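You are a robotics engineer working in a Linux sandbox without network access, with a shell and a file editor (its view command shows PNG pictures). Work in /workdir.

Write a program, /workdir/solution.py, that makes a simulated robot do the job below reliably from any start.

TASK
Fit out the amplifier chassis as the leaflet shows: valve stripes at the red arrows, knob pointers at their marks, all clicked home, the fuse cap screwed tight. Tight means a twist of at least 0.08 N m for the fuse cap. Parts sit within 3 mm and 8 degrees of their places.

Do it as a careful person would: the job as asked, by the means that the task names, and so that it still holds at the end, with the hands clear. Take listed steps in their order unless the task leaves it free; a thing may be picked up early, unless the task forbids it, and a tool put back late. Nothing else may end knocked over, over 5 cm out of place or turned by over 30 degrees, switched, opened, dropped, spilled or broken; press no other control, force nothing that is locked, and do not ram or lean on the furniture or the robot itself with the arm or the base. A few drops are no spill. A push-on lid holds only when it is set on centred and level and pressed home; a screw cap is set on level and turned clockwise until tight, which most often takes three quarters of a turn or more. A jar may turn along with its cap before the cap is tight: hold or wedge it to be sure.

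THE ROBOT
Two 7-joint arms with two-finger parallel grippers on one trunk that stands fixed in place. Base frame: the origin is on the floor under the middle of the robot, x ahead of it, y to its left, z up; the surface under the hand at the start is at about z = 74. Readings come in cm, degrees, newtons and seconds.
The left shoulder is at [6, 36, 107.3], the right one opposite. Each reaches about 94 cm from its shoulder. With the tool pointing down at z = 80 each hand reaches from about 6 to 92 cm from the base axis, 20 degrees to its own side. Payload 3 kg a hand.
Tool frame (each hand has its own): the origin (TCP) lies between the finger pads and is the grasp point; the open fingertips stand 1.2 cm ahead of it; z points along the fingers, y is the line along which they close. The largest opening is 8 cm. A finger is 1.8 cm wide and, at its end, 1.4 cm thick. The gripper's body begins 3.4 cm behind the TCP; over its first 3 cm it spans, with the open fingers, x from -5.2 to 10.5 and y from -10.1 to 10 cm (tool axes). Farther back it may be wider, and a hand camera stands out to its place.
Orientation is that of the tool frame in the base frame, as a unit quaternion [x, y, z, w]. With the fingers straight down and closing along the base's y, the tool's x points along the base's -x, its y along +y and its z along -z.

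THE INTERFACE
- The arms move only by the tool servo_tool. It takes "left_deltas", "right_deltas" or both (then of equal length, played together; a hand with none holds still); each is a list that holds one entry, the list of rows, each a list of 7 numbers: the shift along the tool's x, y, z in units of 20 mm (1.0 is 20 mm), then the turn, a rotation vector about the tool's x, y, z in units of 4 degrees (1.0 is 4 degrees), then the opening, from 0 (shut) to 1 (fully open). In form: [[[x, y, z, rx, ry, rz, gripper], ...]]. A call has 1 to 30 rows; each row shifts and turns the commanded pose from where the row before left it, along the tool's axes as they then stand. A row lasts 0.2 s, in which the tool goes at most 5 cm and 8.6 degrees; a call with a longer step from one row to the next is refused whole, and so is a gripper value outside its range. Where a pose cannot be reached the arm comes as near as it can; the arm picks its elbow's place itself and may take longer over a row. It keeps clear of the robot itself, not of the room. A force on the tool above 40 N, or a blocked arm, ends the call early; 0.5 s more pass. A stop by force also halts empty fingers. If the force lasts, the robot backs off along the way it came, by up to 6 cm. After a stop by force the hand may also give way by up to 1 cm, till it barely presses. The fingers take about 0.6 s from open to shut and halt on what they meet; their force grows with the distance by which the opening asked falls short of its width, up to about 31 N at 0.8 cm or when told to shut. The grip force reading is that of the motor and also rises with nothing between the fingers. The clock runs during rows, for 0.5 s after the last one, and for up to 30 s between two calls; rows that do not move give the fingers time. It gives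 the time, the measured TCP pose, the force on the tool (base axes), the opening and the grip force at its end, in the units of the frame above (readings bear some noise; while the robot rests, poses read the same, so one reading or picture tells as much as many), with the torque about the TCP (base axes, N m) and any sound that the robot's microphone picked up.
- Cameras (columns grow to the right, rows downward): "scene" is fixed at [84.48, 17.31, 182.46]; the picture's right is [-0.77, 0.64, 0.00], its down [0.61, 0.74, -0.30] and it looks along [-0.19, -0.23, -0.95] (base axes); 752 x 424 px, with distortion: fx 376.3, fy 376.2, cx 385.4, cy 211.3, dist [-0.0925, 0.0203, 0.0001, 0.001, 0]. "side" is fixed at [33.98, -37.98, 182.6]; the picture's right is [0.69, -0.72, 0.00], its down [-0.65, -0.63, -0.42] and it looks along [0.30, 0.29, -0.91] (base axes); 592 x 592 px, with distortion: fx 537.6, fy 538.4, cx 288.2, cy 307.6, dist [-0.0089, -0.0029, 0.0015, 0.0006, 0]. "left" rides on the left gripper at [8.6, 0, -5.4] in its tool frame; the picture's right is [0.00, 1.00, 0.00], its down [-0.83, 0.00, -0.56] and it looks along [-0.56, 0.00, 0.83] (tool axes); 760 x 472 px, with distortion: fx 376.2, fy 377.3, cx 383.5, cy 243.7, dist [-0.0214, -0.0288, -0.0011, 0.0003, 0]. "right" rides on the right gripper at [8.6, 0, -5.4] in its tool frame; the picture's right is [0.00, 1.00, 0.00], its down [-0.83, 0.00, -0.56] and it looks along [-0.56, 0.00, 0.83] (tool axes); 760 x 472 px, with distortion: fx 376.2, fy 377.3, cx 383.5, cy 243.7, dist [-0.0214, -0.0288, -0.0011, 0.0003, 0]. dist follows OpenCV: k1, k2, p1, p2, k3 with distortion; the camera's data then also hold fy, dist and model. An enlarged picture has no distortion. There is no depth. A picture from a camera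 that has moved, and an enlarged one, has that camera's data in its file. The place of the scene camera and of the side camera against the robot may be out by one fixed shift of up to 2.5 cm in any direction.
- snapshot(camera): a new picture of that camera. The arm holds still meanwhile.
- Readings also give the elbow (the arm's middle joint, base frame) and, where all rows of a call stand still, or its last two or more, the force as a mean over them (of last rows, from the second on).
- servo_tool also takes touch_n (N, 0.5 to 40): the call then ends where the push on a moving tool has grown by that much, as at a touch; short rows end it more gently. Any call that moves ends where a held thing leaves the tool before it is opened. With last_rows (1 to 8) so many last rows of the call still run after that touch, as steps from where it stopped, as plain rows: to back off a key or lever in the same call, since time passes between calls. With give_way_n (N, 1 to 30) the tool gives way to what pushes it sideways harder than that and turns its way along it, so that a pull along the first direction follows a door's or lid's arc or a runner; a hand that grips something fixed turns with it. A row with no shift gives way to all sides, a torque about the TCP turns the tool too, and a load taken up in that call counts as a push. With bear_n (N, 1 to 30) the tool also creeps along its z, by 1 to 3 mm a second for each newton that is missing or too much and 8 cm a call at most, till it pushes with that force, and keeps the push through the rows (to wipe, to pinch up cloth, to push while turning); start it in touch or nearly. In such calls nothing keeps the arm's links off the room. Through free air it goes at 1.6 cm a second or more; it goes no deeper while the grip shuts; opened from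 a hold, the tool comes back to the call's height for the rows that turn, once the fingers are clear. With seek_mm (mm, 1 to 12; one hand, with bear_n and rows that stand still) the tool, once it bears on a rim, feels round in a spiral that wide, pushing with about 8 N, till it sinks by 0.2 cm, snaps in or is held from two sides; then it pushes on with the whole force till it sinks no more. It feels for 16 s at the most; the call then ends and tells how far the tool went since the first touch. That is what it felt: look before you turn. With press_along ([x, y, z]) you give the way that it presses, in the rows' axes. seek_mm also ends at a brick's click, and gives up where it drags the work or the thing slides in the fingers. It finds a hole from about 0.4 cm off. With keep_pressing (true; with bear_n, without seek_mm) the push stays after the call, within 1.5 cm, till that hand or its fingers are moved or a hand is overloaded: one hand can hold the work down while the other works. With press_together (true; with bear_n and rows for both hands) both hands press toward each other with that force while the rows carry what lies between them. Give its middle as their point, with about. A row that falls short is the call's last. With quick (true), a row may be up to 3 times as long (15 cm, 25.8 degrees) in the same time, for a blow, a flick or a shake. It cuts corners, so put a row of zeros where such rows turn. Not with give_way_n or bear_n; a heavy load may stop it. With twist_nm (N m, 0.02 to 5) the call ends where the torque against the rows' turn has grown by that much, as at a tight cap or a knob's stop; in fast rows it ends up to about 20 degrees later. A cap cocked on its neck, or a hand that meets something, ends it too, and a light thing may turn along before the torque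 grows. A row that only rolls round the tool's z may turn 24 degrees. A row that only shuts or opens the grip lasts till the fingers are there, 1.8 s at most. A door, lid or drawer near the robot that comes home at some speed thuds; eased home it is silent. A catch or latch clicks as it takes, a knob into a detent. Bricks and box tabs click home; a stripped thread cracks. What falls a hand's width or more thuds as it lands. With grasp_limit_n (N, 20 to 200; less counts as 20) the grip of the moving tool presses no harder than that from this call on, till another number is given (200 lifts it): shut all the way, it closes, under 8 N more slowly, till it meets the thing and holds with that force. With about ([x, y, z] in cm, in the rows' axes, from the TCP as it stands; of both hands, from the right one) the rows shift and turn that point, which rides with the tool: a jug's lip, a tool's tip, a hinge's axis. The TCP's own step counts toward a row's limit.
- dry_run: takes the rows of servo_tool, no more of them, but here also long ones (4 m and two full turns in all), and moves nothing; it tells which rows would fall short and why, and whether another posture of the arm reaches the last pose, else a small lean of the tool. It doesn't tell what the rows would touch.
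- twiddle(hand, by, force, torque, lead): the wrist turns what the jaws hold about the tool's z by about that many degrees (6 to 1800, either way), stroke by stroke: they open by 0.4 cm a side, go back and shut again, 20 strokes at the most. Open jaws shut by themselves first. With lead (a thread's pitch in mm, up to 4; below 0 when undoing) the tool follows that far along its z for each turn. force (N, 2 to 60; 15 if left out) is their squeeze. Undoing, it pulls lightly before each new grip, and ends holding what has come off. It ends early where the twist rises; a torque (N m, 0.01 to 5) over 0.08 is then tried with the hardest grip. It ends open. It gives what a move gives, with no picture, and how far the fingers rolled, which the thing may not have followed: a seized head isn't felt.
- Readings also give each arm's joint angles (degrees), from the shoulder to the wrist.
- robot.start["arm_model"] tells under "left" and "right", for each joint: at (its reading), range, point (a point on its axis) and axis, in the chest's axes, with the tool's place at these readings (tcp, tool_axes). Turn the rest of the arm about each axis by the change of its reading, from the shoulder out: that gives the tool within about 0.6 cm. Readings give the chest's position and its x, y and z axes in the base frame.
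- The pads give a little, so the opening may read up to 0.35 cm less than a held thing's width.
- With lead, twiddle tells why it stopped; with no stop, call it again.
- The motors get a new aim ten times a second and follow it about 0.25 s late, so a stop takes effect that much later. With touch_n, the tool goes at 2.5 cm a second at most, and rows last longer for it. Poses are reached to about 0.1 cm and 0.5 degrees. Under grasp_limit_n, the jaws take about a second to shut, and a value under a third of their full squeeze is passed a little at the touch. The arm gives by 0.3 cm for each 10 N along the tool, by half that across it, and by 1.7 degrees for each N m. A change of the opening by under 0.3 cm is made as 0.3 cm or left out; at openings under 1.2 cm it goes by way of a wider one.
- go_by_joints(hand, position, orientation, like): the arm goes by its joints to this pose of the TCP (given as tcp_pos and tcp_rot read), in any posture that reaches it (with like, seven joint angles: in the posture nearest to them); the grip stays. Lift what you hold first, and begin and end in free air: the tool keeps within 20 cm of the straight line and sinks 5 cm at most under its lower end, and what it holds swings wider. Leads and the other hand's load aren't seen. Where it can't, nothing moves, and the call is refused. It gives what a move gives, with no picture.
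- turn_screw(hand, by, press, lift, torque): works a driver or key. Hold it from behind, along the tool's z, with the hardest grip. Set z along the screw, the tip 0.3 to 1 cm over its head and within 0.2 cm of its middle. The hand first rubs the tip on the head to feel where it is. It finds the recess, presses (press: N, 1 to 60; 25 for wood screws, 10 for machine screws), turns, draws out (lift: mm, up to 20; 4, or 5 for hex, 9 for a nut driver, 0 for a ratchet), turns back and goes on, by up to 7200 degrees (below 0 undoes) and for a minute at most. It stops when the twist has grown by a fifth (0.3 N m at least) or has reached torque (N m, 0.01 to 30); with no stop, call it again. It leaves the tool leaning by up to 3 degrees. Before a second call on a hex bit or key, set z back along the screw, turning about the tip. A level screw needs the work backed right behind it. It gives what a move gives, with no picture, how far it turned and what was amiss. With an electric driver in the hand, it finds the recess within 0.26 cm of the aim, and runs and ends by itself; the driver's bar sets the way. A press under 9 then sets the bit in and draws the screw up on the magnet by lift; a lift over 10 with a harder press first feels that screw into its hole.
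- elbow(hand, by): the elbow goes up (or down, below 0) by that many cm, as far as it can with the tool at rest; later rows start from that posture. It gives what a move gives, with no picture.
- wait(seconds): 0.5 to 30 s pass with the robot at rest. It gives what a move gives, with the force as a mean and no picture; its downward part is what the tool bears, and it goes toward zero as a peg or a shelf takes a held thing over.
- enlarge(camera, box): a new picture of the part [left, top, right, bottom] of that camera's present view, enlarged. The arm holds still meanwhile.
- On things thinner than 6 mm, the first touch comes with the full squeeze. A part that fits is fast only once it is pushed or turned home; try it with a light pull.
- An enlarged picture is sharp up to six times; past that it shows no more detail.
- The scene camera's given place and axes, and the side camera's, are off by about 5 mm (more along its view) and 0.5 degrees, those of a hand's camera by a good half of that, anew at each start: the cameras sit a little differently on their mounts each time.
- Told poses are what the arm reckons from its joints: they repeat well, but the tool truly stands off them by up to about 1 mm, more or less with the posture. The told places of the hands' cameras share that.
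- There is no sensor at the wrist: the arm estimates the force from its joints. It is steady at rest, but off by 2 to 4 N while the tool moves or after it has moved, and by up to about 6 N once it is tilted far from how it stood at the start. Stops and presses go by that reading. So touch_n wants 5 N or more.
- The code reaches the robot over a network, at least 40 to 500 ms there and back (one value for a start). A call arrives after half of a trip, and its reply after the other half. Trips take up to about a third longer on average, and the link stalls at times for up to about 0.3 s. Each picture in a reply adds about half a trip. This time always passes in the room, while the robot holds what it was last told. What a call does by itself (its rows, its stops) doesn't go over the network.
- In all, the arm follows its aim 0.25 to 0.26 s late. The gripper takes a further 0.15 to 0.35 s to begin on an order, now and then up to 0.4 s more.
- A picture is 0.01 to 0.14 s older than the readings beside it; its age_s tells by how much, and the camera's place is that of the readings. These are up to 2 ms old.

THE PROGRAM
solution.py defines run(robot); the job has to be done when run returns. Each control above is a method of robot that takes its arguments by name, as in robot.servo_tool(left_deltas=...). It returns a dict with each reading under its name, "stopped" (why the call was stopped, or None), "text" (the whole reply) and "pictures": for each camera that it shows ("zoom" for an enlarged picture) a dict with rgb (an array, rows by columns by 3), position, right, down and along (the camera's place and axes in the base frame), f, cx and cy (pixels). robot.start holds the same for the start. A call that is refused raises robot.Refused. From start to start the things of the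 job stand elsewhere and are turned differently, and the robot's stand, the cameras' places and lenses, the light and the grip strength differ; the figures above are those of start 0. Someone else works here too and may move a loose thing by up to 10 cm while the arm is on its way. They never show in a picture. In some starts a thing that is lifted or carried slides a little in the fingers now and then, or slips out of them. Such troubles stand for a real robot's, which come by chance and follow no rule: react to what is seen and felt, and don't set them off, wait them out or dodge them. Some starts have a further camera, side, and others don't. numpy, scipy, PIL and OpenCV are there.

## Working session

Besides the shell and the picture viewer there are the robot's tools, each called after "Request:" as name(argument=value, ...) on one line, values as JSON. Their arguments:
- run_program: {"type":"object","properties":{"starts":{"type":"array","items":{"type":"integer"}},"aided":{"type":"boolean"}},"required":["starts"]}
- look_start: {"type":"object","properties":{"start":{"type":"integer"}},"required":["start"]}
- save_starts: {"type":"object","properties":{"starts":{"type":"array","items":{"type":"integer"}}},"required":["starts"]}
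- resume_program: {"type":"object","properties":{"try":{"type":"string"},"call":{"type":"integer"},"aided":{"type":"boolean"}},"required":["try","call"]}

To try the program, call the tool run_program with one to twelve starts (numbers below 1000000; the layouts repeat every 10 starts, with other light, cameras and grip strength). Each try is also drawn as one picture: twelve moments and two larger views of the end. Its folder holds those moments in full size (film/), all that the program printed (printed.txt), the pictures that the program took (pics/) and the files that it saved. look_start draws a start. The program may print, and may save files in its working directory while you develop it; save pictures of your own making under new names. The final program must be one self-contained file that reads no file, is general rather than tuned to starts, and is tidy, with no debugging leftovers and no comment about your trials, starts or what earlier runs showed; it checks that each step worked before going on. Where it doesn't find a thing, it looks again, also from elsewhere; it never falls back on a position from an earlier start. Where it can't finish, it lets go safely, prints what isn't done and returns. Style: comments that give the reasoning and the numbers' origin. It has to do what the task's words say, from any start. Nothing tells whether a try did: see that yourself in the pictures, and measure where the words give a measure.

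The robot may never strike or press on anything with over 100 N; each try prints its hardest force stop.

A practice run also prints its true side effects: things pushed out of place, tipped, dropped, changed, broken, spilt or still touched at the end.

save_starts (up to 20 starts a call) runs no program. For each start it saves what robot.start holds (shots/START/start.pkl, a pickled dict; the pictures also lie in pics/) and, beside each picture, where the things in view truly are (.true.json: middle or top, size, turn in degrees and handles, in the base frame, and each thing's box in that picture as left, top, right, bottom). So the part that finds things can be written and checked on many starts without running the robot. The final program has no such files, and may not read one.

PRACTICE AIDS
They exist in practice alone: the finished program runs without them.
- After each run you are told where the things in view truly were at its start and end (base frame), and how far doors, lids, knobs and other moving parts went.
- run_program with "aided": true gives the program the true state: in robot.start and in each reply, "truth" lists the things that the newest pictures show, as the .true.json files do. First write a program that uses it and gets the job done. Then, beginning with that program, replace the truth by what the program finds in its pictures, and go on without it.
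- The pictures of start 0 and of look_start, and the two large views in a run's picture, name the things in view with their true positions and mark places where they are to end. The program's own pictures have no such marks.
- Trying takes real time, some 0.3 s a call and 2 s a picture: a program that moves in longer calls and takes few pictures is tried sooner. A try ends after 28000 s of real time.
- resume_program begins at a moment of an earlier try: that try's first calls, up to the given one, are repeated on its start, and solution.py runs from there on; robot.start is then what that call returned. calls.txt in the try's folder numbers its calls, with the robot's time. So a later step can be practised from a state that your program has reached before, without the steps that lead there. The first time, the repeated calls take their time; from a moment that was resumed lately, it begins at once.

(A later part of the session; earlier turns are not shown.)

```bash
cd /workdir && cat src/80_job.py
```

```text
# ---------------------------------------------------------------------------------------------
# The job
# ---------------------------------------------------------------------------------------------

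MOVES = 10               # tries for one seat; a lying part takes three moves when all goes well
TOUCH = 7.0              # a push that counts as a touch; the force reading drifts by up to 4 N
PRESS = 33.0             # push fits take up to 30 N, and the arm backs off at 40
# Where a part is tried around its aim if it meets a rim: an even spiral out to 0.34 cm.  The
# seats take their parts from about 0.1 cm off, and the aim may be out by twice that.
PROBES = 0.06 * np.sqrt(np.arange(32.0))[:, None] * heading(137.5 * np.arange(32.0))


def squared(hold, endwise):
    """A part's pose in the tool's frame once the pads have centred it and, by its sides, turned it flat to them."""
    along = axis_of(hold) * [1, endwise, 1]
    return frame(turn(swing(axis_of(hold), along)) @ hold[:3, :3], place_of(hold) * [1, 0, 1])


class Job(Scout):

    # ---- taking and leaving

    def approach(self, part, move):
        """Come down around a part, after a last look at it from just above, and shut the fingers."""
        arm, kind = move.arm, part.kind
        rise = kind.hull(part.pose)[:, 2].max() + 1.5 - carry(move.start, fingers(move.opening))[:, 2].min()
        hover = shifted(move.start, max(rise, 3.5) * UP - move.roll)
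        arm.aperture = move.opening
        self.travel(arm, hover)
        view = arm.picture(part.place, kind.length + 6.0)
        self.bench.mask(view, part)
        pose, score = best_fit([view], kind.shape, part.pose[None], doubt((0.15, 0.15, 0.03), 0.5), (0.3, 0.2, 0.12))
        if score < SURE or norm(place_of(pose) - part.place) > 0.25:
            pose = part.pose
            self.study(part)
            if norm(place_of(pose) - part.place) > 0.2 or angle_between(axis_of(pose), axis_of(part.pose)) > 5.0:
                raise Mishap(f"the {kind.name} has moved")
            self.travel(arm, hover)
        pose = shifted(pose, move.roll)
        start = shifted(move.start, place_of(pose) - place_of(move.pose))
        arm.glide(shifted(start, 3.0 * UP - move.roll))
        if move.roll.any():
            astride = shifted(start, ASTRIDE * kind.radius * UP)
            arm.glide(shifted(astride, -move.roll), 0.3, touch_n=TOUCH)
            arm.glide(astride, 0.1, touch_n=TOUCH)
        if arm.glide(start, 0.3, touch_n=TOUCH) and arm.tool[2, 3] > start[2, 3] + 0.35:
            raise lost(part, "or something next to it is in the fingers' way")
        arm.grip(0.0)
        endwise = move.width == kind.length
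        if abs(arm.opening - move.width) > 0.5 + 0.2 * endwise or arm.opening < kind.radius:  # the pads give by up to 0.35 cm
            arm.grip(move.opening)
            raise lost(part, "isn't between the fingers as it should be")
        arm.load, arm.hold = part, squared(np.linalg.inv(arm.tool) @ pose, endwise)

    def lift(self, arm, opening):
        part = arm.load
        if arm.glide(shifted(arm.tool, 1.6 * UP), 0.4, touch_n=20.0):
            self.let_go(arm, opening)
            raise lost(part, "didn't come up freely")
        part.seat, part.fast = None, False

    def aim(self, arm, goal, lift):
        """Hold the part that high over its goal, and take a picture that tells how it sits in the fingers."""
        kind = arm.load.kind
        self.travel(arm, shifted(goal @ np.linalg.inv(arm.hold), lift * UP))
        view = arm.picture(place_of(arm.tool @ arm.hold) - 0.25 * kind.length * UP, kind.length + 12.0)
        arm.hold = np.linalg.inv(arm.tool) @ fit_held(view, kind, arm.tool @ arm.hold)
        return view

    def let_go(self, arm, opening):
        """Open the fingers and rise until they are clear of the part."""
        part, arm.load = arm.load, None
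        self.bench.put(part, arm.tool @ arm.hold)
        arm.grip(opening)
        rise = part.kind.hull(part.pose)[:, 2].max() + 1.5 - carry(arm.tool, fingers(opening))[:, 2].min()
        arm.glide(shifted(arm.tool, max(rise, 3.5) * UP), 1.0)

    def put_down(self, arm, goal, opening):
        self.aim(arm, goal, 1.8)
        # Short rows keep the touch light, although the stop takes effect 0.25 s late.
        arm.glide(shifted(goal @ np.linalg.inv(arm.hold), -0.9 * UP), 0.085, touch_n=5.0)
        self.let_go(arm, opening)

    def put_aside(self, arm):
        """Put down what the hand holds, in any way in which it will rest."""
        if (goal := Room(self.bench, arm.load).rest_for(arm)) is None:
            raise Mishap(f"there is no room to put down the {arm.load.kind.name}")
        self.put_down(arm, goal, min(arm.opening + 2.0, 8.0))

    # ---- fitting

    def sight(self, arm, seat, spin):
        """The tool's pose for a part at home.  With part and chassis in one picture, the errors of arm and camera drop out."""
        view = self.aim(arm, seat.pose(self.bench.chassis, spin=spin), seat.mouth - seat.depth + 1.3)
        self.bench.mask(view, arm.load)
        view.hide(arm.load.kind.hull(arm.tool @ arm.hold))
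        if (chassis := sight_chassis(view, self.bench.chassis)) is None:
            raise Moved("the chassis isn't where it was")
        creep = (place_of(chassis) - place_of(self.bench.chassis)) * [1, 1, 0]  # the pushes shift it a little
        self.bench.move_chassis(shifted(self.bench.chassis, 0.6 * creep))
        return seat.pose(chassis, spin=spin) @ np.linalg.inv(arm.hold)

    def press(self, arm, tool, seat):
        """Lower the part lightly and, unless it has met a rim, push it home.  Tells whether it went home."""
        arm.glide(shifted(tool, -0.6 * UP), 0.11, touch_n=TOUCH)
        clicked, height = arm.heard("snap"), arm.tool[2, 3] - tool[2, 3]
        if height > seat.entered or not seat.clicks:
            return clicked or height <= seat.entered
        # A push bends the arm up by 0.05 cm for each N, and outwards by a quarter of that.
        inward = unit((arm.shoulder - place_of(tool)) * [1, 1, 0])
        beyond = shifted(arm.tool, (1.7 + height) * (inward / 4.0 - UP))
        stopped = arm.glide(beyond, 0.11, touch_n=PRESS)
        clicked = clicked or arm.heard("snap")
        if not stopped:  # take the bend out again, or the hand would spring down as it opens
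            arm.follow(arm.between(beyond, arm.tool, 0.5))
        return clicked

    def insert(self, arm, goal, seat):
        """Try the part at its aim and then around it.  It is lifted in between, as sliding on a rim would tilt it."""
        mouth, spin = seat.mouth - seat.depth, bearing((np.linalg.inv(self.bench.chassis) @ goal)[:3, 0])
        for number, probe in enumerate(PROBES):
            if number % 8 == 0:  # it may have slid in the fingers meanwhile
                tool = self.sight(arm, seat, spin)
            arm.glide(shifted(tool, probe + (mouth + 0.45) * UP), 0.5)
            if self.press(arm, shifted(tool, probe), seat):
                return
            arm.glide(frame(arm.tool[:3, :3], [*arm.tool[:2, 3], tool[2, 3] + mouth + 0.7]), 0.5)
        raise Mishap(f"the {seat.kind.name} didn't go into its seat")

    def screw_on(self, arm):
        """Turn the cap until the twist has twice in a row reached nearly twice what is asked for."""
        part, start, stops = arm.load, arm.tool, 0
        arm.load = None
        for _ in range(30):  # the thread takes about two turns, or 16 strokes
            arm.reply = arm.robot.twiddle(hand=arm.side, by=45.0, force=15.0, torque=0.15, lead=1.5)
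            stops = stops + 1 if "twist" in (arm.reply["stopped"] or "") else 0
            arm.aperture = arm.opening
            start[2, 3] = arm.tool[2, 3]
            arm.glide(start)
            if stops == 2:
                break
        arm.load = part
        return stops == 2

    def install(self, arm, goal, move):
        part, seat = arm.load, move.seat
        if part.seat:  # it only has to be turned, set upright or pressed
            tool = goal @ np.linalg.inv(arm.hold)
            arm.glide(frame(tool[:3, :3], [*tool[:2, 3], arm.tool[2, 3]]), 0.5)
            part.fast = part.fast and not arm.heard("pop")
            part.fast = self.press(arm, tool, seat) or part.fast
        else:
            self.insert(arm, goal, seat)
            part.fast = True
        if seat.kind is FUSE_CAP:
            part.fast = self.screw_on(arm)
        self.let_go(arm, move.opening)
        if not (part.fast and seat.kind is FUSE_CAP):  # black on black, it is better felt than seen
            self.study(part, [arm.picture(part.place, part.kind.length + 6.0)])

    def is_home(self, part):
        """Whether a part is fast, and well within the 8 degrees that are asked for.  Its seat leaves it 0.1 cm of play."""
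        if not part.fast:
            return False
        error = np.linalg.inv(part.seat.pose(self.bench.chassis)) @ part.pose
        return (norm(error[:2, 3]) < 0.5 and abs(error[2, 3]) < 0.4 and part.tilt < part.seat.lean
                and (not part.kind.mark or part.marked and abs(bearing(error[:3, 0])) < 5.0))

    def is_done(self, seat):
        return any(part.seat is seat and self.is_home(part) for part in self.bench.parts)

    def choose(self, seat):
        """The part for a seat and its next move, or else a move that gets a neighbour out of its way."""
        parts = ([part for part in self.bench.parts if part.seat is seat]
                 or [part for part in self.bench.parts if part.kind is seat.kind and not part.seat])
        if not parts:
            raise Missing(f"no {seat.kind.name} is to be seen")
        part = min(parts, key=lambda part: Planner(self.bench, self.arms, part, seat).effort())
        if not part.seat:
            self.study(part)
        if move := Planner(self.bench, self.arms, part, seat).best():
            return part, move
        neighbours = [other for other in self.bench.parts if other is not part and not other.seat and norm(other.place - part.place) < 15.0]
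        for other in sorted(neighbours, key=lambda other: Planner(self.bench, self.arms, part, seat, other).effort() + 0.1 * norm(other.place - part.place)):
            self.study(other)
            if move := Planner(self.bench, self.arms, other, next(s for s in SEATS if s.kind is other.kind)).away_from(part.place):
                return other, move
        raise Stuck(f"the {part.kind.name} can't be taken")

    def advance(self, seat):
        """Make one move that brings a part nearer to this seat."""
        part, move = self.choose(seat)
        goal = move.end @ np.linalg.inv(move.start) @ move.pose
        self.approach(part, move)
        if not (move.seat and part.seat is move.seat):
            self.lift(move.arm, move.opening)
        if move.seat:
            self.install(move.arm, goal, move)
        else:
            self.put_down(move.arm, goal, move.opening)

    def recover(self, mishap):
        """Get the hands free, and find again whatever has gone astray."""
        for arm in self.arms:
            if arm.load:
                self.put_aside(arm)
        if isinstance(mishap, Moved):
            self.locate()
        if isinstance(mishap, (Missing, Moved)):
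            self.survey()
        elif mishap.place is not None:
            self.search_near(mishap.place)

    def attempt(self, step, *arguments):
        """Take a step, and if it goes wrong put things in order again, as far as that can be done.  Gives the mishaps."""
        mishaps = []
        for _ in range(4):
            try:
                step(*arguments)
                break
            except Mishap as mishap:
                print(f"Trouble: {mishap}.")
                mishaps.append(mishap)
                step, arguments = self.recover, [mishap]
        return mishaps

    def fit(self, seat):
        covered = [other for other in SEATS[:SEATS.index(seat)] if other.spot == seat.spot]
        for _ in range(MOVES):
            if self.is_done(seat) or not all(map(self.is_done, covered)) or any(arm.load for arm in self.arms):
                break
            if any(isinstance(mishap, Stuck) for mishap in self.attempt(self.advance, seat)):
                break

    def inspect(self):
        """Look again at each part that shows: fitting its neighbours may have disturbed it."""
        for part in sorted(self.bench.parts, key=lambda part: -part.place[1]):
            if part.fast and part.kind not in (SMALL_VALVE, FUSE, FUSE_CAP):
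                self.attempt(self.study, part)

    def finish(self):
        """Bring both hands clear of the work, and tell what isn't done."""
        for arm in self.arms:
            if arm.load:
                self.attempt(self.put_aside, arm)
            self.attempt(self.travel, arm, arm.home)
        for number, seat in enumerate(SEATS, 1):
            if not self.is_done(seat):
                print(f"Not done: step {number}, the {seat.kind.name}.")


def run(robot):
    job = Job(robot)
    try:
        job.locate()
        job.survey()
        for _ in range(3):
            for seat in SEATS:
                job.fit(seat)
            job.inspect()
            if all(map(job.is_done, SEATS)):
                break
    except Mishap as mishap:
        print(f"Trouble: {mishap}.")
    job.finish()
```

```bash
cd /workdir && cat src/30_view.py
```

```text
# ---------------------------------------------------------------------------------------------
# Pictures, and fitting shapes to them
# ---------------------------------------------------------------------------------------------

def sample(image, pixels):
    """Bilinear values of an image at an array of (column, row); zero outside it."""
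    flat = np.clip(pixels.reshape(-1, 2), -9.0, 9999.0).astype(np.float32)
    padded = np.concatenate([flat, np.zeros((-len(flat) % 512 + 512, 2), np.float32)])  # remap wants a 2-d map
    values = cv2.remap(image, padded.reshape(-1, 512, 2), None, cv2.INTER_LINEAR)
    return values.reshape((-1,) + image.shape[2:])[:len(flat)].reshape(pixels.shape[:-1] + image.shape[2:])


class View:
    """An undistorted picture from a hand's camera, with the pose it was taken from."""

    def __init__(self, picture, arm, target):
        self.arm, self.tool, self.rgb, self.f = arm, arm.tool, picture["rgb"], picture["f"]
        self.centre = np.array([picture["cx"], picture["cy"]]) - 0.5  # array indices name pixel middles
        self.told = frame(np.transpose([picture[k] for k in ("right", "down", "along")]), picture["position"])
        self.scale = self.f / norm(target - place_of(self.told))  # pixels per cm at the target
        self.clear = np.zeros(self.rgb.shape[:2], np.uint8)
        self.clear[3:-3, 3:-3] = 1
        self.floor = None                                        # a height map of the tops that have holes
        # The square root evens out the grain between bright and shaded parts of a picture.
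        smooth = cv2.GaussianBlur(np.sqrt(self.rgb.astype(np.float32) + 4.0), (0, 0), 0.9)
        gx, gy = (cv2.Sobel(smooth, cv2.CV_32F, dx, 1 - dx, scale=0.125) for dx in (1, 0))
        self.slopes = np.dstack([dot(gx, gx), dot(gx, gy), dot(gy, gy)])
        # Most of a picture is plain, so a low quantile of its slope measures the grain.
        self.faint = max(0.05, 3.5 * np.sqrt(np.quantile((self.slopes[..., 0] + self.slopes[..., 2])[::4, ::4], 0.3)))

    @property
    def camera(self):
        return self.told @ self.arm.mount

    def copy(self):
        """The same picture, from which other things can be struck."""
        twin = copy.copy(self)
        twin.clear = self.clear.copy()
        return twin

    @cached_property
    def paints(self):
        """For each of the colours how well each pixel fits it, 0 to 1, at half the size."""
        small = cv2.pyrDown(self.rgb)
        around = cv2.medianBlur(cv2.resize(small.max(2), None, fx=0.25, fy=0.25, interpolation=cv2.INTER_AREA), 21)
        red, green, blue = np.log(small / self.arm.white + 8.0).astype(np.float32).transpose(2, 0, 1)
        hue, saturation = np.degrees(np.arctan2(blue - green, red - green)), np.hypot(blue - green, red - green)
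        light = np.log((small.max(2) + 8.0) / (cv2.resize(around, hue.shape[::-1]) + 8.0)).astype(np.float32)
        inside = [np.minimum.reduce([(within - np.abs(wrap(hue - tone))) / 10, (saturation - pale) / 0.1,
                                     (rich - saturation) / 0.1, (light - dim) / 0.2, (bright - light) / 0.2])
                  for tone, within, pale, rich, dim, bright in PAINTS.values()]
        return np.clip(np.array(inside) + 0.5, 0.0, 1.0).astype(np.float16)

    @cached_property
    def layers(self):
        """Half-size maps for a coarse search: nearness to an edge for 8 directions, then the colours."""
        maps, slopes = [], cv2.pyrDown(self.slopes)
        for along in heading(np.arange(8) * 22.5).astype(np.float32):
            steep = self.contrast(slopes, along) ** 2
            near = grown = steep / (steep + self.faint ** 2) * self.clear[::2, ::2]
            for step in range(1, 6):
                grown = cv2.dilate(grown, cv2.getStructuringElement(step % 2, (3, 3)))
                near = np.maximum(near, grown * (1 - step / 7))
            maps.append(near)
        return (255 * np.concatenate([maps, self.paints])).astype(np.uint8)

    def project(self, points):
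        camera = self.camera
        local = (points - place_of(camera)) @ camera[:3, :3]
        return self.centre + self.f * local[..., :2] / np.maximum(local[..., 2:], 0.5)

    def shows(self, points):
        return sample(self.clear, self.project(points)) > 0

    def covers(self, poses, shape):
        """For which of these poses the shape is at least partly in the picture."""
        off = np.abs(self.project(place_of(poses)) - np.array(self.clear.shape[::-1]) / 2)
        return np.all(off < np.array(self.clear.shape[::-1]) / 2 + shape.length / 2 * self.scale, axis=-1)

    def hide(self, points):
        """Leave out of all fits what lies behind the convex hull of these points."""
        hull = cv2.convexHull(np.clip(self.project(points), -5000, 5000).astype(np.int32))
        cv2.fillConvexPoly(self.clear, hull, 0)

    def outline(self, shape, poses):
        """The edge points of a shape at each of these poses, their directions and weights."""
        eyes = carry(np.linalg.inv(poses), [place_of(self.camera)])[:, 0]
        points, tangents, weights = shape.edges(eyes)
        points = carry(poses, points)
        if not shape.stands and self.floor is not None:
            weights = weights * ((points[..., 2] > self.floor[cells_of(place_of(poses))][:, None]) | (poses[:, 2, 2:3] < 0.9))
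        return points, tangents @ np.swapaxes(poses[:, :3, :3], 1, 2), weights

    def coat(self, shape, poses):
        """The painted spots of a shape at each of these poses, their colours and weights."""
        eyes = carry(np.linalg.inv(poses), [place_of(self.camera)])[:, 0]
        points, colours, weights = shape.patches(eyes)
        return carry(poses, points), np.broadcast_to(colours, weights.shape), weights

    def lookup(self, maps, points, layers, weights, offsets=np.zeros((1, 3))):
        """Weighted sums of map values, and of the weights in sight, for each pose and each offset of it."""
        pose, point = np.nonzero(weights > 0)
        camera = self.camera
        x, y, z = (((points[pose, point] - place_of(camera)) @ camera[:3, :3]).T.astype(np.float32)[:, :, None]
                   + (offsets @ camera[:3, :3]).T.astype(np.float32)[:, None])
        z = np.float32(self.f / 2) / np.maximum(z, 0.5)
        column, row = (np.clip(a * z + np.float32(c / 2 + 0.5), 0, size - 1).astype(np.int32)
                       for a, c, size in zip((x, y), self.centre, maps.shape[:0:-1]))
        pixel = row * maps.shape[2] + column
        seen = np.ascontiguousarray(self.clear[::2, ::2]).take(pixel).astype(np.float32)
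        values = maps.take(pixel + (layers[pose, point] * maps[0].size)[:, None]) * seen
        summing = sparse.csr_matrix((weights[pose, point], (pose, np.arange(len(pose)))), (len(points), len(pose)))
        return np.array([summing @ values, summing @ seen])

    @staticmethod
    def contrast(slopes, along):
        """How steeply the colour changes across a direction; nil for edges 35 degrees off it."""
        x, y = along[..., 0], along[..., 1]
        lengthwise = slopes[..., 0] * x * x + 2 * slopes[..., 1] * x * y + slopes[..., 2] * y * y
        return np.sqrt(np.maximum(slopes[..., 0] + slopes[..., 2] - 3 * lengthwise, 0.0))

    def match(self, points, tangents, reach):
        """For each edge point the likeliest edge in the picture within reach.

        Gives the direction in which the point would have to move, how far, and a strength 0 to 1.
        """
        across = unit(np.cross(tangents, points - place_of(self.camera)))
        here = self.project(points)
        sideways = (self.project(points + 0.01 * across) - here) / 0.01
        along = unit(self.project(points + 0.01 * tangents) - here)
        count = int(np.clip(reach * self.scale, 2, 24)) + 1
        offsets = np.arange(-count, count + 1, dtype=np.float32) * reach / (count - 1)
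        pixels = here[..., None, :].astype(np.float32) + offsets[:, None] * sideways[..., None, :].astype(np.float32)
        steep = self.contrast(sample(self.slopes, pixels), along[..., None, :].astype(np.float32))
        before, peak, after = steep[..., :-2], steep[..., 1:-1], steep[..., 2:]
        merit = (peak > before) * (peak >= after) * peak / (peak + 3 * self.faint) * np.exp(-(offsets[1:-1] / reach) ** 2)
        best = merit.argmax(-1)[..., None]
        before, peak, after, merit = (np.take_along_axis(a, best, -1)[..., 0] for a in (before, peak, after, merit))
        between = np.clip(0.5 * (before - after) / np.minimum(before - 2 * peak + after, -1e-6), -0.5, 0.5)
        distance = offsets[best[..., 0] + 1] + between * (offsets[1] - offsets[0])
        return across, distance, (merit > 0) * peak ** 2 / (peak ** 2 + self.faint ** 2)

    def pulls(self, shape, poses, reach):
        """What this picture says about a small move (shift, turn in radians) of each pose.

        Gives the normal equations of a robust fit, and the points and directions behind them.
        """
        points, tangents, weights = self.outline(shape, poses)
        weights = weights * self.shows(points)
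        across, distance, strength = self.match(points, tangents, reach)
        levers = np.concatenate([across, np.cross(points - place_of(poses)[:, None], across)], -1)
        # Neighbouring points share their errors: count each as if it were good to 0.1 cm.
        weights = weights * strength / (1 + (distance / (0.4 * reach)) ** 2) / 0.1 ** 2
        weighted = np.swapaxes(levers * weights[..., None], 1, 2)
        return weighted @ levers, (weighted @ distance[..., None])[..., 0]


def moved(poses, step):
    return frame(turn(np.degrees(step[..., 3:])) @ poses[..., :3, :3], place_of(poses) + step[..., :3])


def doubt(shift, tilt, axes=np.eye(3)):
    """The information in a guess that is good to these cm and degrees along and about the axes."""
    information = np.zeros((6, 6))
    information[:3, :3] = axes / np.square(np.broadcast_to(shift, 3)) @ axes.T
    information[3:, 3:] = axes / np.square(np.radians(np.broadcast_to(tilt, 3))) @ axes.T
    return information


def refine(views, shape, poses, prior, reaches=(0.5, 0.35, 0.2, 0.12, 0.12)):
    """Pull a stack of guessed poses onto the edges in the views, with a narrowing search."""
    poses, travelled = poses.copy(), np.zeros((len(poses), 6))
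    prior = np.broadcast_to(prior, (len(poses), 6, 6))
    for reach in reaches:
        matrix, vector = prior.copy(), -(prior @ travelled[..., None])[..., 0]
        for view in views:
            near = view.covers(poses, shape)
            if near.any():
                more = view.pulls(shape, poses[near], reach)
                matrix[near] += more[0]
                vector[near] += more[1]
        step = np.linalg.solve(matrix, vector[..., None])[..., 0]
        poses, travelled = moved(poses, step), travelled + step
    return poses


def verdict(edges, paint, enough):
    """A score from 0 to 1 out of the (fitting, seen) sums.  What is hardly seen scores little."""
    return edges[0] / np.maximum(edges[1], enough) * (0.5 + 0.5 * (paint[0] + 0.08) / (paint[1] + 0.1))


def sweep(views, shape, poses, offsets):
    """Coarse scores of a shape for each pose, shifted by each offset."""
    edges, paint = np.zeros((2, 2, len(poses), len(offsets)))
    whole = 1.0
    for view in views:
        points, tangents, weights = view.outline(shape, poses)
        whole = np.maximum(whole, weights.sum(1, keepdims=True))
        along = view.project(points + 0.01 * tangents) - view.project(points)
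        edges += view.lookup(view.layers, points, np.rint(bearing(along) / 22.5).astype(int) % 8, weights, offsets)
        points, colours, weights = view.coat(shape, poses)
        paint += view.lookup(view.layers, points, colours + 8, weights, offsets)
    edges[0] /= 255
    paint[0] /= 255
    return verdict(edges, paint, whole * min(1.5, 0.6 * len(views) + 0.1))


def agreement(views, shape, poses, reach=0.12):
    """Fine scores of a shape at these poses."""
    edges, paint = np.zeros((2, 2, len(poses)))
    whole = np.ones(len(poses))
    for view in views:
        near = view.covers(poses, shape)
        if near.any():
            # Each picture may be out by about a millimetre against the others.
            own = refine([view], shape, poses[near], doubt(0.08, 0.5), (2 * reach, 1.2 * reach))
            points, tangents, weights = view.outline(shape, own)
            whole[near] = np.maximum(whole[near], weights.sum(1))
            weights = weights * view.shows(points)
            edges[:, near] += [dot(weights, view.match(points, tangents, reach)[2]), weights.sum(1)]
            paint[:, near] += view.lookup(view.paints, *view.coat(shape, own))[..., 0]
    return verdict(edges, paint, whole * min(1.5, 0.6 * len(views) + 0.1))


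def distinct(poses, scores, most, apart=1.0, turned=25.0, axis=2):
    """The indices of the best poses, leaving out those that are much like a better one."""
    order, chosen = np.argsort(-scores), []
    while len(order) and len(chosen) < most:
        best = poses[order[0]]
        chosen.append(order[0])
        order = order[(norm(place_of(poses[order]) - place_of(best)) > apart)
                      | (angle_between(poses[order, :3, axis], best[:3, axis]) > turned)]
    return np.array(chosen, int)
```

```bash
cd /workdir && cat src/40_bench.py
```

```text
# ---------------------------------------------------------------------------------------------
# The bench: what stands where, as the pictures show it
# ---------------------------------------------------------------------------------------------

SURE = 0.45                              # score from which a shape counts as seen


@dataclass(eq=False)
class Part:
    kind: Kind
    pose: np.ndarray = None
    seat: Seat = None        # where it is fitted
    fast: bool = False       # whether it has clicked home there, or is screwed tight
    marked: bool = False     # whether the pose's spin is that of its stripe or pointer

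    @property
    def place(self):
        return place_of(self.pose)

    @property
    def tilt(self):
        return float(angle_between(axis_of(self.pose), UP))


def raise_to(heights, outline, top):
    """Raise a height map to top inside the convex hull of the outline's points."""
    mask = np.zeros(MAP_SIZE, np.uint8)
    hull = cv2.convexHull(np.rint((outline[:, 1::-1] - CORNER[::-1]) / CELL * 16).astype(np.int32))
    cv2.fillConvexPoly(mask, hull, 1, shift=4)
    np.maximum(heights, top, out=heights, where=mask > 0, casting="unsafe")


def raise_over(heights, kind, pose):
    """Raise a height map to the upper side of a part."""
    points = carry(pose, kind.skin)
    np.maximum.at(heights, cells_of(points), points[:, 2].astype(np.float32))


def crosses(point, eye, box):
    """Whether the line of sight to a point passes through an upright box, or close by it."""
    outline = cv2.convexHull(box[:, :2].astype(np.float32))
    return any(z < box[:, 2].max() + 1.5 and cv2.pointPolygonTest(outline, (x, y), True) > -1.5 for x, y, z in np.linspace(point, eye, 20))


def search(views, shape, poses, spots, step, keep, axis=2, floor=None):
    """The best poses of a shape from a coarse search; the poses are tried at and around each spot.

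    With a height map as floor, places under it are left out.
    """
    offsets = grid(np.arange(-3, 4), np.arange(-3, 4), [0]) * step
    found, scores = [], []
    for spot in spots:
        near = [view for view in views if view.covers(frame(place=spot), shape)]
        table = sweep(near, shape, shifted(poses, spot), offsets)
        if floor is not None:
            table *= spot[2] + poses[:, 2, 3:] > floor[cells_of(spot + offsets)]
        which, where = np.unravel_index(np.argsort(-table, axis=None)[:60], table.shape)
        found.append(shifted(poses[which], spot + offsets[where]))
        scores.append(table[which, where])
    found, scores = np.concatenate(found), np.concatenate(scores)
    return found[distinct(found, scores, keep, 1.7 * step, axis=axis)]


def best_fit(views, shape, guesses, prior, reaches, tolerance=0.12):
    """The pose that fits best after refining each guess, and its score."""
    poses = refine(views, shape, guesses, prior, reaches)
    scores = agreement(views, shape, poses, tolerance)
    return poses[scores.argmax()], scores.max()


def polish(views, kind, pose):
    """Refine from many starts around a pose: a part may lean, or a shadow may have caught the fit."""
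    scatter = np.random.default_rng(0).normal(size=(24, 6)) * np.r_[0.25, 0.25, 0.3, np.radians([13.0, 13.0, 9.0])]
    scatter[0] = 0.0
    before = 0.3
    for share in (1.0, -1.0, 0.7, -0.7, 0.5):
        pose, score = best_fit(views, kind.shape, moved(pose, share * scatter), doubt(0.5, 20.0), (0.35, 0.25, 0.15, 0.12))
        if score < before + 0.015:
            break
        before = score
    return pose


def ink_of(view, kind):
    """A picture in which a part's mark is bright: a white mark is so in all three colours, a black one dark in all."""
    return np.log(view.rgb.min(2) + np.float32(20)) if kind.ink > 0 else -np.log(view.rgb.max(2) + np.float32(20))


def pointer_skew(view, kind, pose):
    """The angle from a pose's x to the pointer near it, or None.  The bar's own direction is good to 0.6 degrees."""
    along, across = np.linspace(0.25, 0.9, 8), np.linspace(-0.4, 0.4, 41)
    values = sample(ink_of(view, kind), view.project(carry(pose, grid(along, across, [kind.length / 2])))).reshape(8, -1)
    peak, plain = values.max(1, keepdims=True), np.median(values, axis=1, keepdims=True)
    weights = np.maximum(values - (peak + plain) / 2, 1e-9)
    middles = weights @ across / weights.sum(1)
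    bar = np.polyfit(along, middles, 1)
    straight = np.std(middles - np.polyval(bar, along)) < 0.008
    return np.degrees(np.arctan(bar[0])) if straight and np.min(peak - plain) > 0.25 and abs(bar[1]) < 0.15 else None


def read_mark(views, kind, pose):
    """The pose spun so that its x points at the stripe or pointer, or None if that doesn't show."""
    angles = np.arange(0.0, 360.0, 2.0)
    if kind.mark == "pointer":  # (height, radius, share of the axis in the face's normal) of hoops that cross the mark
        hoops, aside = [(kind.length, radius, 1.0) for radius in (0.5, 0.65, 0.8, 0.92)], 0.24
    else:
        hoops, aside = [(z, 1.6, 0.0) for z in (1.6, 1.95, 2.3, 2.65, 2.95)], 0.4
    total, count = np.zeros((2, len(angles)))
    for view in views:
        own = refine([view], kind.shape, pose[None], doubt(0.1, 0.5, pose[:3, :3]), (0.25, 0.15, 0.1))[0]
        ink = ink_of(view, kind)
        for z, radius, share in hoops:
            points = carry(own, radius * heading(angles) + (z - kind.length / 2) * UP)
            normals = (share * UP + (1 - share) * heading(angles)) @ own[:3, :3].T
            weight = np.clip(5 * dot(normals, unit(place_of(view.camera) - points)) - 0.5, 0.0, 1.0) * view.shows(points)
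            values, step = sample(ink, view.project(points)), int(np.degrees(aside / radius) / 2)
            total += weight * np.minimum(values - np.maximum(np.roll(values, step), np.roll(values, -step)), 0.8).clip(-0.1)
            count += weight
    ridge = ndimage.gaussian_filter1d(total / (count + 1.5), 2.0, mode="wrap")
    if ridge.max() < 0.2:
        return None
    peak = np.maximum(ridge - 0.4 * ridge.max(), 0.0) * (np.abs(wrap(angles - angles[ridge.argmax()])) < 20)
    pose = pose @ frame(yawed(bearing(peak @ heading(angles))))
    if kind.mark == "stripe":
        return pose
    skews = [skew for view in views if (skew := pointer_skew(view, kind, pose)) is not None]
    return pose @ frame(yawed(np.median(skews))) if skews else None


def find_chassis(views, middle):
    """The chassis' rough pose from wide pictures of the table around a point on it, or None."""
    spots = middle + grid(np.arange(-21, 22, 7), np.arange(-35, 36, 7), [MAT_HEIGHT + CHASSIS_HEIGHT])
    guesses = search(views, CHASSIS_OUTLINE, frame(yawed(np.arange(0.0, 360.0, 5.0))), spots, 1.0, 6, axis=0)
    pose, score = best_fit(views, CHASSIS_OUTLINE, guesses, doubt((2, 2, 1), (0.1, 0.1, 5)), (1.2, 0.8, 0.5, 0.3), 0.25)
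    return pose if score > 0.7 else None


def sight_chassis(view, chassis):
    """The chassis' pose as one close picture has it, or None if it isn't about where it is thought to be."""
    wire = CHASSIS.wire[view.shows(carry(chassis, CHASSIS.wire[:, :3]))]
    if len(wire) < 30:  # too little of it shows to tell
        return chassis
    # Its rings come in pairs 0.3 cm apart, so the fit has to begin within half of that.
    starts = shifted(chassis, grid(*[np.linspace(-0.5, 0.5, 6)] * 2, [0.0]))
    pose, score = best_fit([view], Flat([wire]), starts, doubt((0.3, 0.3, 0.04), (0.05, 0.05, 0.3)), (0.2, 0.15, 0.12, 0.12, 0.1, 0.1), 0.08)
    return pose if score > SURE else None


def fit_held(view, kind, guess):
    """The pose of a part in the fingers.

    One picture tells little about its depth, so the guess counts for much; but it may have slid down or been pushed up.
    """
    slides = np.r_[0.0, np.linspace(-0.9, 1.8, 10)]
    poses = refine([view], kind.shape, shifted(guess, np.outer(slides, -UP)), doubt((0.04, 0.1, 0.04), 0.4, view.tool[:3, :3]), (0.2, 0.12, 0.08))
    pose = poses[np.argmax(agreement([view], kind.shape, poses) + 0.12 * (slides == 0.0))]
    if kind.mark == "pointer":  # a knob has flats, which the pads turn to themselves
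        return pose @ frame(yawed(pointer_skew(view, kind, pose) or 0.0))
    return pose


def adjoint(pose, about):
    """Turns a small move of a pose, in its own axes, into the same move about a point, in the base's."""
    matrix = np.kron(np.eye(2), pose[:3, :3])
    matrix[:3, 3:] = np.cross(pose[:3, :3].T, about - place_of(pose)).T
    return matrix


def calibrate(views, chassis, arms):
    """Fit the chassis' pose together with how each camera sits on its mount, and each one's white."""
    total = np.zeros(6 + 6 * len(arms))
    prior = linalg.block_diag(doubt(5.0, (0.05, 0.05, 10.0)), *[doubt((0.25, 0.25, 0.5), 0.3)] * len(arms))
    slop = np.linalg.inv(doubt(0.06, 0.08))  # the tool stands off its told pose anew in each picture
    for reach in (1.0, 0.7, 0.5, 0.35, 0.25, 0.15, 0.12, 0.12):
        matrix, vector = prior.copy(), -prior @ total
        for view in views:
            own, pull = (a[0] for a in view.pulls(CHASSIS, chassis[None], reach))
            lever = adjoint(view.tool, place_of(chassis))
            soft = np.linalg.inv(np.eye(6) + own @ lever @ slop @ lever.T)
            chain = np.hstack([np.eye(6)] + [-adjoint(view.camera, place_of(chassis)) * (arm is view.arm) for arm in arms])
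            matrix += chain.T @ soft @ own @ chain
            vector += chain.T @ soft @ pull
        step = np.linalg.solve(matrix, vector)
        total += step
        chassis = moved(chassis, step[:6])
        for arm, change in zip(arms, step[6:].reshape(-1, 6)):
            arm.mount = arm.mount @ moved(np.eye(4), change)
    bare = carry(chassis, grid([-4.5, 1.5], np.arange(-2, 15, 2), [0]))  # plain grey metal
    for arm in arms:
        rgb = np.concatenate([sample(v.rgb, v.project(bare))[v.shows(bare)] for v in views if v.arm is arm]) + 1.0
        rgb = rgb[rgb.max(1) <= max(245, np.median(rgb.max(1)))]
        arm.white = np.median(rgb / rgb[:, 1:2], axis=0)
    return chassis


def rests(kind):
    """The ways in which a part can rest on a level top at the origin."""
    lying = heading(np.arange(0.0, 360.0, 12.0 if kind.length > 3.0 else 30.0))
    axes = np.array([*[UP] * kind.shape.stands, *[-UP] * kind.topsy, *lying])
    return frame(turn(swing(UP, axes)), np.outer(np.where(axes[:, 2] == 0, kind.radius, kind.length / 2), UP))


def leans(kind):
    """The ways in which a part can lean on something with its foot near the origin, as it may after a fall."""
    axes = turn(np.concatenate([tilt * heading(np.arange(0.0, 360.0, 24.0)) for tilt in (25.0, 45.0, 65.0)]))
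    return frame(axes, np.outer(kind.length / 2 * axes[:, 2, 2] + 0.3 * kind.radius, UP))


class Bench:
    def __init__(self, chassis):
        self.chassis = chassis
        self.ground = np.full(MAP_SIZE, self.table, np.float32)  # the table and the mat on it
        self.fixed = self.ground.copy()                          # with the leaflet and the cloth
        self.bare = np.zeros(MAP_SIZE, bool)                     # where a part may be put down
        self.holders, self.leaflet, self.parts = [], None, []

    # ---- the fixed things

    @property
    def table(self):
        return self.chassis[2, 3] - CHASSIS_HEIGHT - MAT_HEIGHT

    def move_chassis(self, pose):
        for part in self.parts:
            if part.seat:
                part.pose = pose @ np.linalg.inv(self.chassis) @ part.pose
        self.chassis = pose

    def plan_view(self, views, colour, height):
        """The share of a colour at each cell of the maps, over all the pictures that show it."""
        points = np.c_[CORNER + CELL * grid(range(0, MAP_SIZE[0], 2), range(0, MAP_SIZE[1], 2)), np.full(np.prod(MAP_SIZE) // 4, height)]
        total, count = np.zeros((2, len(points)), np.float32)
        for view in views:
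            seen = view.shows(points)
            total[seen] += sample(view.paints[COLOURS.index(colour)].astype(np.float32), view.project(points[seen]) / 2)
            count += seen
        return np.kron((total / np.maximum(count, 1)).reshape(np.array(MAP_SIZE) // 2), np.ones((2, 2), np.float32))

    @staticmethod
    def blobs(mask, least):
        """The cells of each patch in a mask that covers at least that many square cm."""
        mask = cv2.morphologyEx(mask.astype(np.uint8), cv2.MORPH_OPEN, np.ones((5, 5), np.uint8))
        count, labels, stats, _ = cv2.connectedComponentsWithStats(mask)
        return [np.argwhere(labels == k) for k in range(1, count) if stats[k, cv2.CC_STAT_AREA] * CELL ** 2 >= least]

    def find_furniture(self, views):
        top = self.table + MAT_HEIGHT
        self.ground[:] = self.table
        mat = np.concatenate(self.blobs(self.plan_view(views, "mat", top) > 0.5, 60.0) + [np.zeros((0, 2), int)])
        outline = carry(self.chassis, corners((-10, 10), (-16, 16), [-CHASSIS_HEIGHT]))
        middle, size, angle = cv2.minAreaRect(np.concatenate([CORNER + CELL * mat, outline[:, :2]]).astype(np.float32))
        x, y = np.outer(size, [-0.5, 0.5])
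        pose = refine(views, Flat([rectangle(x, y, 0.0)]), frame(yawed(angle), [[*middle, top]]), doubt((1, 1, 0.02), (0.01, 0.01, 1)))[0]
        raise_to(self.ground, carry(pose, corners(x, y, [0.0])), top)
        self.fixed = self.ground.copy()

        spots = place_of(self.chassis) * [1, 1, 0] + grid(np.arange(7, 29, 7), np.arange(-49, 50, 7), [self.table])
        guesses = search(views, LEAFLET, frame(yawed(np.arange(-30.0, 31.0, 3.0))), spots, 1.0, 12, axis=0)
        pose, score = best_fit(views, LEAFLET, guesses, doubt((2, 2, 0.3), (0.1, 1, 3)), (1.2, 0.8, 0.5, 0.3), 0.3)
        if score > SURE:
            self.leaflet = carry(pose, LEAFLET_CORNERS)
            for share in np.linspace(0.0, 1.0, 30):  # steps over the sheet, and its prop behind it
                foot = self.leaflet[:2] + max(share - 0.04, -0.02) * (self.leaflet[:1:-1] - self.leaflet[:2])
                raise_to(self.fixed, np.r_[foot, self.leaflet[2:] + 8.0 * pose[:3, 0]], np.interp(share, [0, 1], self.leaflet[1:3, 2]))
        views = self.without_chassis(views)

        for cloth in self.blobs(self.plan_view(views, "yellow", self.table + 1.0) > 0.4, 25.0):
            mask = np.zeros(MAP_SIZE, np.uint8)
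            mask[tuple(cloth.T)] = 1
            inward = CELL * cv2.distanceTransform(cv2.morphologyEx(mask, cv2.MORPH_CLOSE, np.ones((15, 15))), cv2.DIST_L2, 3)
            self.fixed = np.maximum(self.fixed, self.table + np.minimum(0.8 * inward, 4.5))  # its folds pile up inwards
        self.bare = self.plan_view(views, "mat", top) + self.plan_view(views, "grey", self.table) * (1 - self.plan_view(views, "dark", self.table)) > 0.6
        self.find_holders(views)

    def find_holders(self, views):
        top = self.table + MAT_HEIGHT + HOLDER_HEIGHT
        self.holders, left = [], list(HOLDERS)
        fits = []
        for blob in self.blobs(cv2.morphologyEx(self.plan_view(views, "wood", top), cv2.MORPH_CLOSE, np.ones((7, 7))) > 0.4, 4.0):
            spot = np.r_[CORNER + CELL * blob.mean(0), top]
            for holder in HOLDERS:
                guesses = search(views, holder.shape, frame(yawed(np.arange(0.0, 180.0, 4.0))), [spot], 0.7, 4, axis=0)
                fits.append((*best_fit(views, holder.shape, guesses, doubt((1, 1, 0.02), (0.01, 0.01, 5)), (0.5, 0.3, 0.2, 0.12)), holder))
        for pose, score, holder in sorted(fits, key=lambda fit: -fit[1]):
            if score > SURE and holder in left and all(norm(place_of(pose) - place_of(other)) > 4.0 for _, other in self.holders):
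                self.holders.append((holder, pose))
                left.remove(holder)

    def without_chassis(self, views):
        views = [view.copy() for view in views]
        for view in views:
            view.hide(carry(self.chassis, corners((-10.1, 10.1), (-16.1, 16.1), [0.0])))
            view.hide(carry(self.chassis, corners(*TRANSFORMER)))
        return views

    def mask(self, view, part=None):
        """Strike from a picture what stands in front of a part, or of the chassis' top."""
        eye = place_of(view.camera)
        view.floor = self.supports(fittings=True)
        limit = norm((part.place - eye)[:2]) if part and not view.arm.load else np.inf
        for other in self.parts:
            if other is not part and norm((other.place - eye)[:2]) < limit - 0.5:
                view.hide(other.kind.hull(other.pose))
        for box in (corners(*TRANSFORMER), corners((-10, 10), (-16, 16), (-CHASSIS_HEIGHT, 0.0))):
            box = carry(self.chassis, box)
            if not part or view.arm.load:
                view.hide(box)
                break
            if part.place[2] < box[:, 2].max() and crosses(part.place, eye, box):
                view.hide(box)

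    def supports(self, fittings=False):
        """Heights of the level tops that a part can lie on, and if asked of all else on the chassis."""
        heights = self.ground.copy()
        for holder, pose in self.holders:
            raise_to(heights, carry(pose, corners((-0.5, 0.5), (-0.5, 0.5), [0]) * [holder.width, holder.length, 0]), pose[2, 3])
        raise_to(heights, carry(self.chassis, corners((-10, 10), (-16, 16), [0])), self.chassis[2, 3])
        if fittings:
            raise_to(heights, carry(self.chassis, corners(*TRANSFORMER)), self.chassis[2, 3] + TRANSFORMER[2][1])
            for spots, radius, height in FITTINGS:
                for spot in spots:
                    raise_to(heights, carry(self.chassis, circle(*spot, 0.0, radius)[:, :3]), self.chassis[2, 3] + height)
        return heights

    def holes(self, kind):
        """The poses of a part of this kind in each hole that takes it."""
        return [pose @ frame(place=[0.0, y, kind.length / 2 - kind.sunk])
                for holder, pose in self.holders if kind in holder.takes for y in holder.holes]

    # ---- the loose parts

    def busy_spots(self, views, middle, span, on_chassis):
        """Points on a grid, at each height of support there, with the edges and colours seen near them."""
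        supports = self.supports()
        spots = middle * [1, 1, 0] + grid(*(np.arange(-s, s + 0.1, 4.2) for s in span), [0])
        patch = grid(np.linspace(-2.7, 2.7, 10), np.linspace(-2.7, 2.7, 10), [0])
        spots = np.array([spot + level * UP for spot in spots for level in np.unique(supports[cells_of(spot + 0.8 * patch)])
                          if self.fixed[cells_of(spot + patch)].min() < level + 2.0 and (level > self.table + 4.0) == on_chassis]).reshape(-1, 3)
        points = spots[:, None] + patch + 1.2 * UP
        total, count = np.zeros((len(spots), 1 + len(COLOURS))), np.zeros((len(spots), 1))
        for view in views:
            seen = view.shows(points)
            pixels = view.project(points) / 2
            # A part shows edges in many directions; the rim of the mat or of a rack in few.
            maps = [np.sort(view.layers[:8], axis=0)[4], *view.layers[8:]]
            total += np.transpose([((sample(layer, pixels) > 128) * seen).sum(1) for layer in maps])
            count += seen.sum(1, keepdims=True)
        return spots, total / (count + 30)

    def possible(self, kind, poses):
        """False for poses in which a part would be inside its support or hang in the air."""
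        supports, hull = self.supports(), kind.hull(poses)
        borne = (hull[..., 2] - supports[cells_of(hull)]).min(-1) < 0.7
        under = np.maximum(supports, self.fixed)[cells_of(place_of(poses))]
        return borne & (place_of(poses)[:, 2] > under + 0.5 * min(kind.radius, 0.4))

    def settle(self, views, kind, pose):
        """The nearest pose at rest on a level top, in a hole or on a seat, unless the pictures speak against it."""
        hull = kind.hull(pose)
        level = min(np.unique(self.supports()[cells_of(hull)]), key=lambda height: abs(height - hull[:, 2].min()))
        along = axis_of(pose)
        if abs(along[2]) > 0.7:
            rest = frame(turn(swing(along, UP * np.sign(along[2]))) @ pose[:3, :3], [*pose[:2, 3], level + kind.length / 2])
            homes = self.holes(kind) + [seat.pose(self.chassis) for seat in SEATS if seat.kind is kind]
            rest[:3, 3] = next((place_of(home) for home in homes if norm(place_of(home) - place_of(pose)) < 0.7), rest[:3, 3])
            prior = doubt((0.3, 0.3, 0.01), 0.1)
        else:
            rest = frame(turn(swing(along, along * [1, 1, 0])) @ pose[:3, :3], [*pose[:2, 3], level + kind.radius])
            prior = doubt((0.3, 0.3, 0.05), (1.5, 1.5, 10.0))
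        if abs(rest[2, 3] - pose[2, 3]) > 0.5:
            return pose
        rest = refine(views, kind.shape, rest[None], prior, (0.25, 0.15, 0.12, 0.12))[0]
        at_rest, free = agreement(views, kind.shape, np.array([rest, pose]))
        return rest if at_rest > free - 0.06 else pose

    def put(self, part, pose):
        """Note a part's pose, and with it the seat that the part is at, if any."""
        part.pose = pose
        part.seat = next((seat for seat in SEATS if seat.kind is part.kind and part.tilt < 15.0
                          and norm(place_of(seat.pose(self.chassis)) - part.place) < 0.9), None)
        part.fast = part.fast and part.seat is not None

    def find_anew(self, views, middle, span):
        """Find the loose parts in an area: in the holes and where they were, then anywhere at rest, then leaning."""
        def inside(pose):
            return np.all(np.abs(place_of(pose) - middle)[:2] < span)

        before, self.parts = self.parts, [part for part in self.parts if part.seat or not inside(part.pose)]
        wanted, floor = [seat.kind for seat in SEATS], self.supports(fittings=True)
        for part in self.parts:
            wanted.remove(part.kind)
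        for view in views:
            view.floor = floor
            for part in self.parts:
                view.hide(part.kind.hull(part.pose))
        around, likely = self.without_chassis(views), {}
        for kind in dict.fromkeys(wanted):
            if poses := list(filter(inside, self.holes(kind) + [part.pose for part in before if part.kind is kind])):
                poses = refine(around, kind.shape, np.array(poses), doubt(0.15, 2.0), (0.3, 0.2, 0.12))
                likely[kind] = poses[self.possible(kind, poses)]
        self.parts += self.claim(around, wanted, likely, SURE + 0.2)  # what is less clear has to hold its own against the search
        for ways, least in ((rests, SURE), (leans, SURE + 0.05)):
            self.parts += self.claim(around, wanted, self.guess(around, wanted, ways, middle, span, False, likely), least)
            # The chassis' sockets and clamps look much like parts.
            self.parts += self.claim(views, wanted, self.guess(views, wanted, ways, middle, span, True, {}), least + 0.15)

    def guess(self, views, wanted, ways, middle, span, on_chassis, guesses):
        """Add to the guessed poses of each wanted kind by searching an area, on the chassis or around it."""
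        if not wanted:
            return guesses
        spots, evidence = self.busy_spots(views, middle, span, on_chassis)
        floor = np.maximum(self.supports(), self.fixed)
        for kind in dict.fromkeys(wanted):
            near = spots[(evidence[:, 0] > 0.03) & (evidence[:, 1 + int(kind.shape.spots[0, 0])] > 0.01)]
            if len(near):
                poses = search(views, kind.shape, ways(kind), near, 0.6, 15 + 15 * wanted.count(kind), floor=floor)
                poses = refine(views, kind.shape, poses, doubt((0.5, 0.5, 0.15), 10.0))
                poses = poses[self.possible(kind, poses)]
                scores = agreement(views, kind.shape, poses)
                best = [k for k in distinct(poses, scores, 2 + wanted.count(kind)) if scores[k] > 0.3]
                poses = np.reshape([polish(views, kind, poses[k]) for k in best], (-1, 4, 4))
                guesses[kind] = np.concatenate([poses[self.possible(kind, poses)], guesses.get(kind, poses[:0])])
        return guesses

    def claim(self, views, wanted, guesses, least):
        """Take the best guesses one by one off the wanted list; each is then struck from the pictures."""
        guesses = {kind: poses for kind, poses in guesses.items() if kind in wanted}
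        scores = {kind: np.append(agreement(views, kind.shape, poses), 0.0) for kind, poses in guesses.items()}
        found = []
        while kinds := [kind for kind in wanted if kind in scores and scores[kind].max() > least]:
            # A large shape that fits explains more of the pictures than a small one that fits as well.
            kind = max(kinds, key=lambda k: (scores[k].max() - 0.3) * np.sqrt(k.length * k.radius))
            part = Part(kind)
            self.put(part, self.settle(views, kind, guesses[kind][scores[kind].argmax()]))
            found.append(part)
            wanted.remove(kind)
            for view in views:
                view.hide(part.place + 1.1 * (kind.hull(part.pose) - part.place))
            for other, poses in guesses.items():
                gap = norm(place_of(poses) - part.place)
                scores[other][np.flatnonzero(gap < kind.radius)] = 0.0
                near = np.flatnonzero((gap < 12.0) & (scores[other][:-1] > 0.7*least))
                scores[other][near] = agreement(views, other.shape, poses[near])
        return found
```

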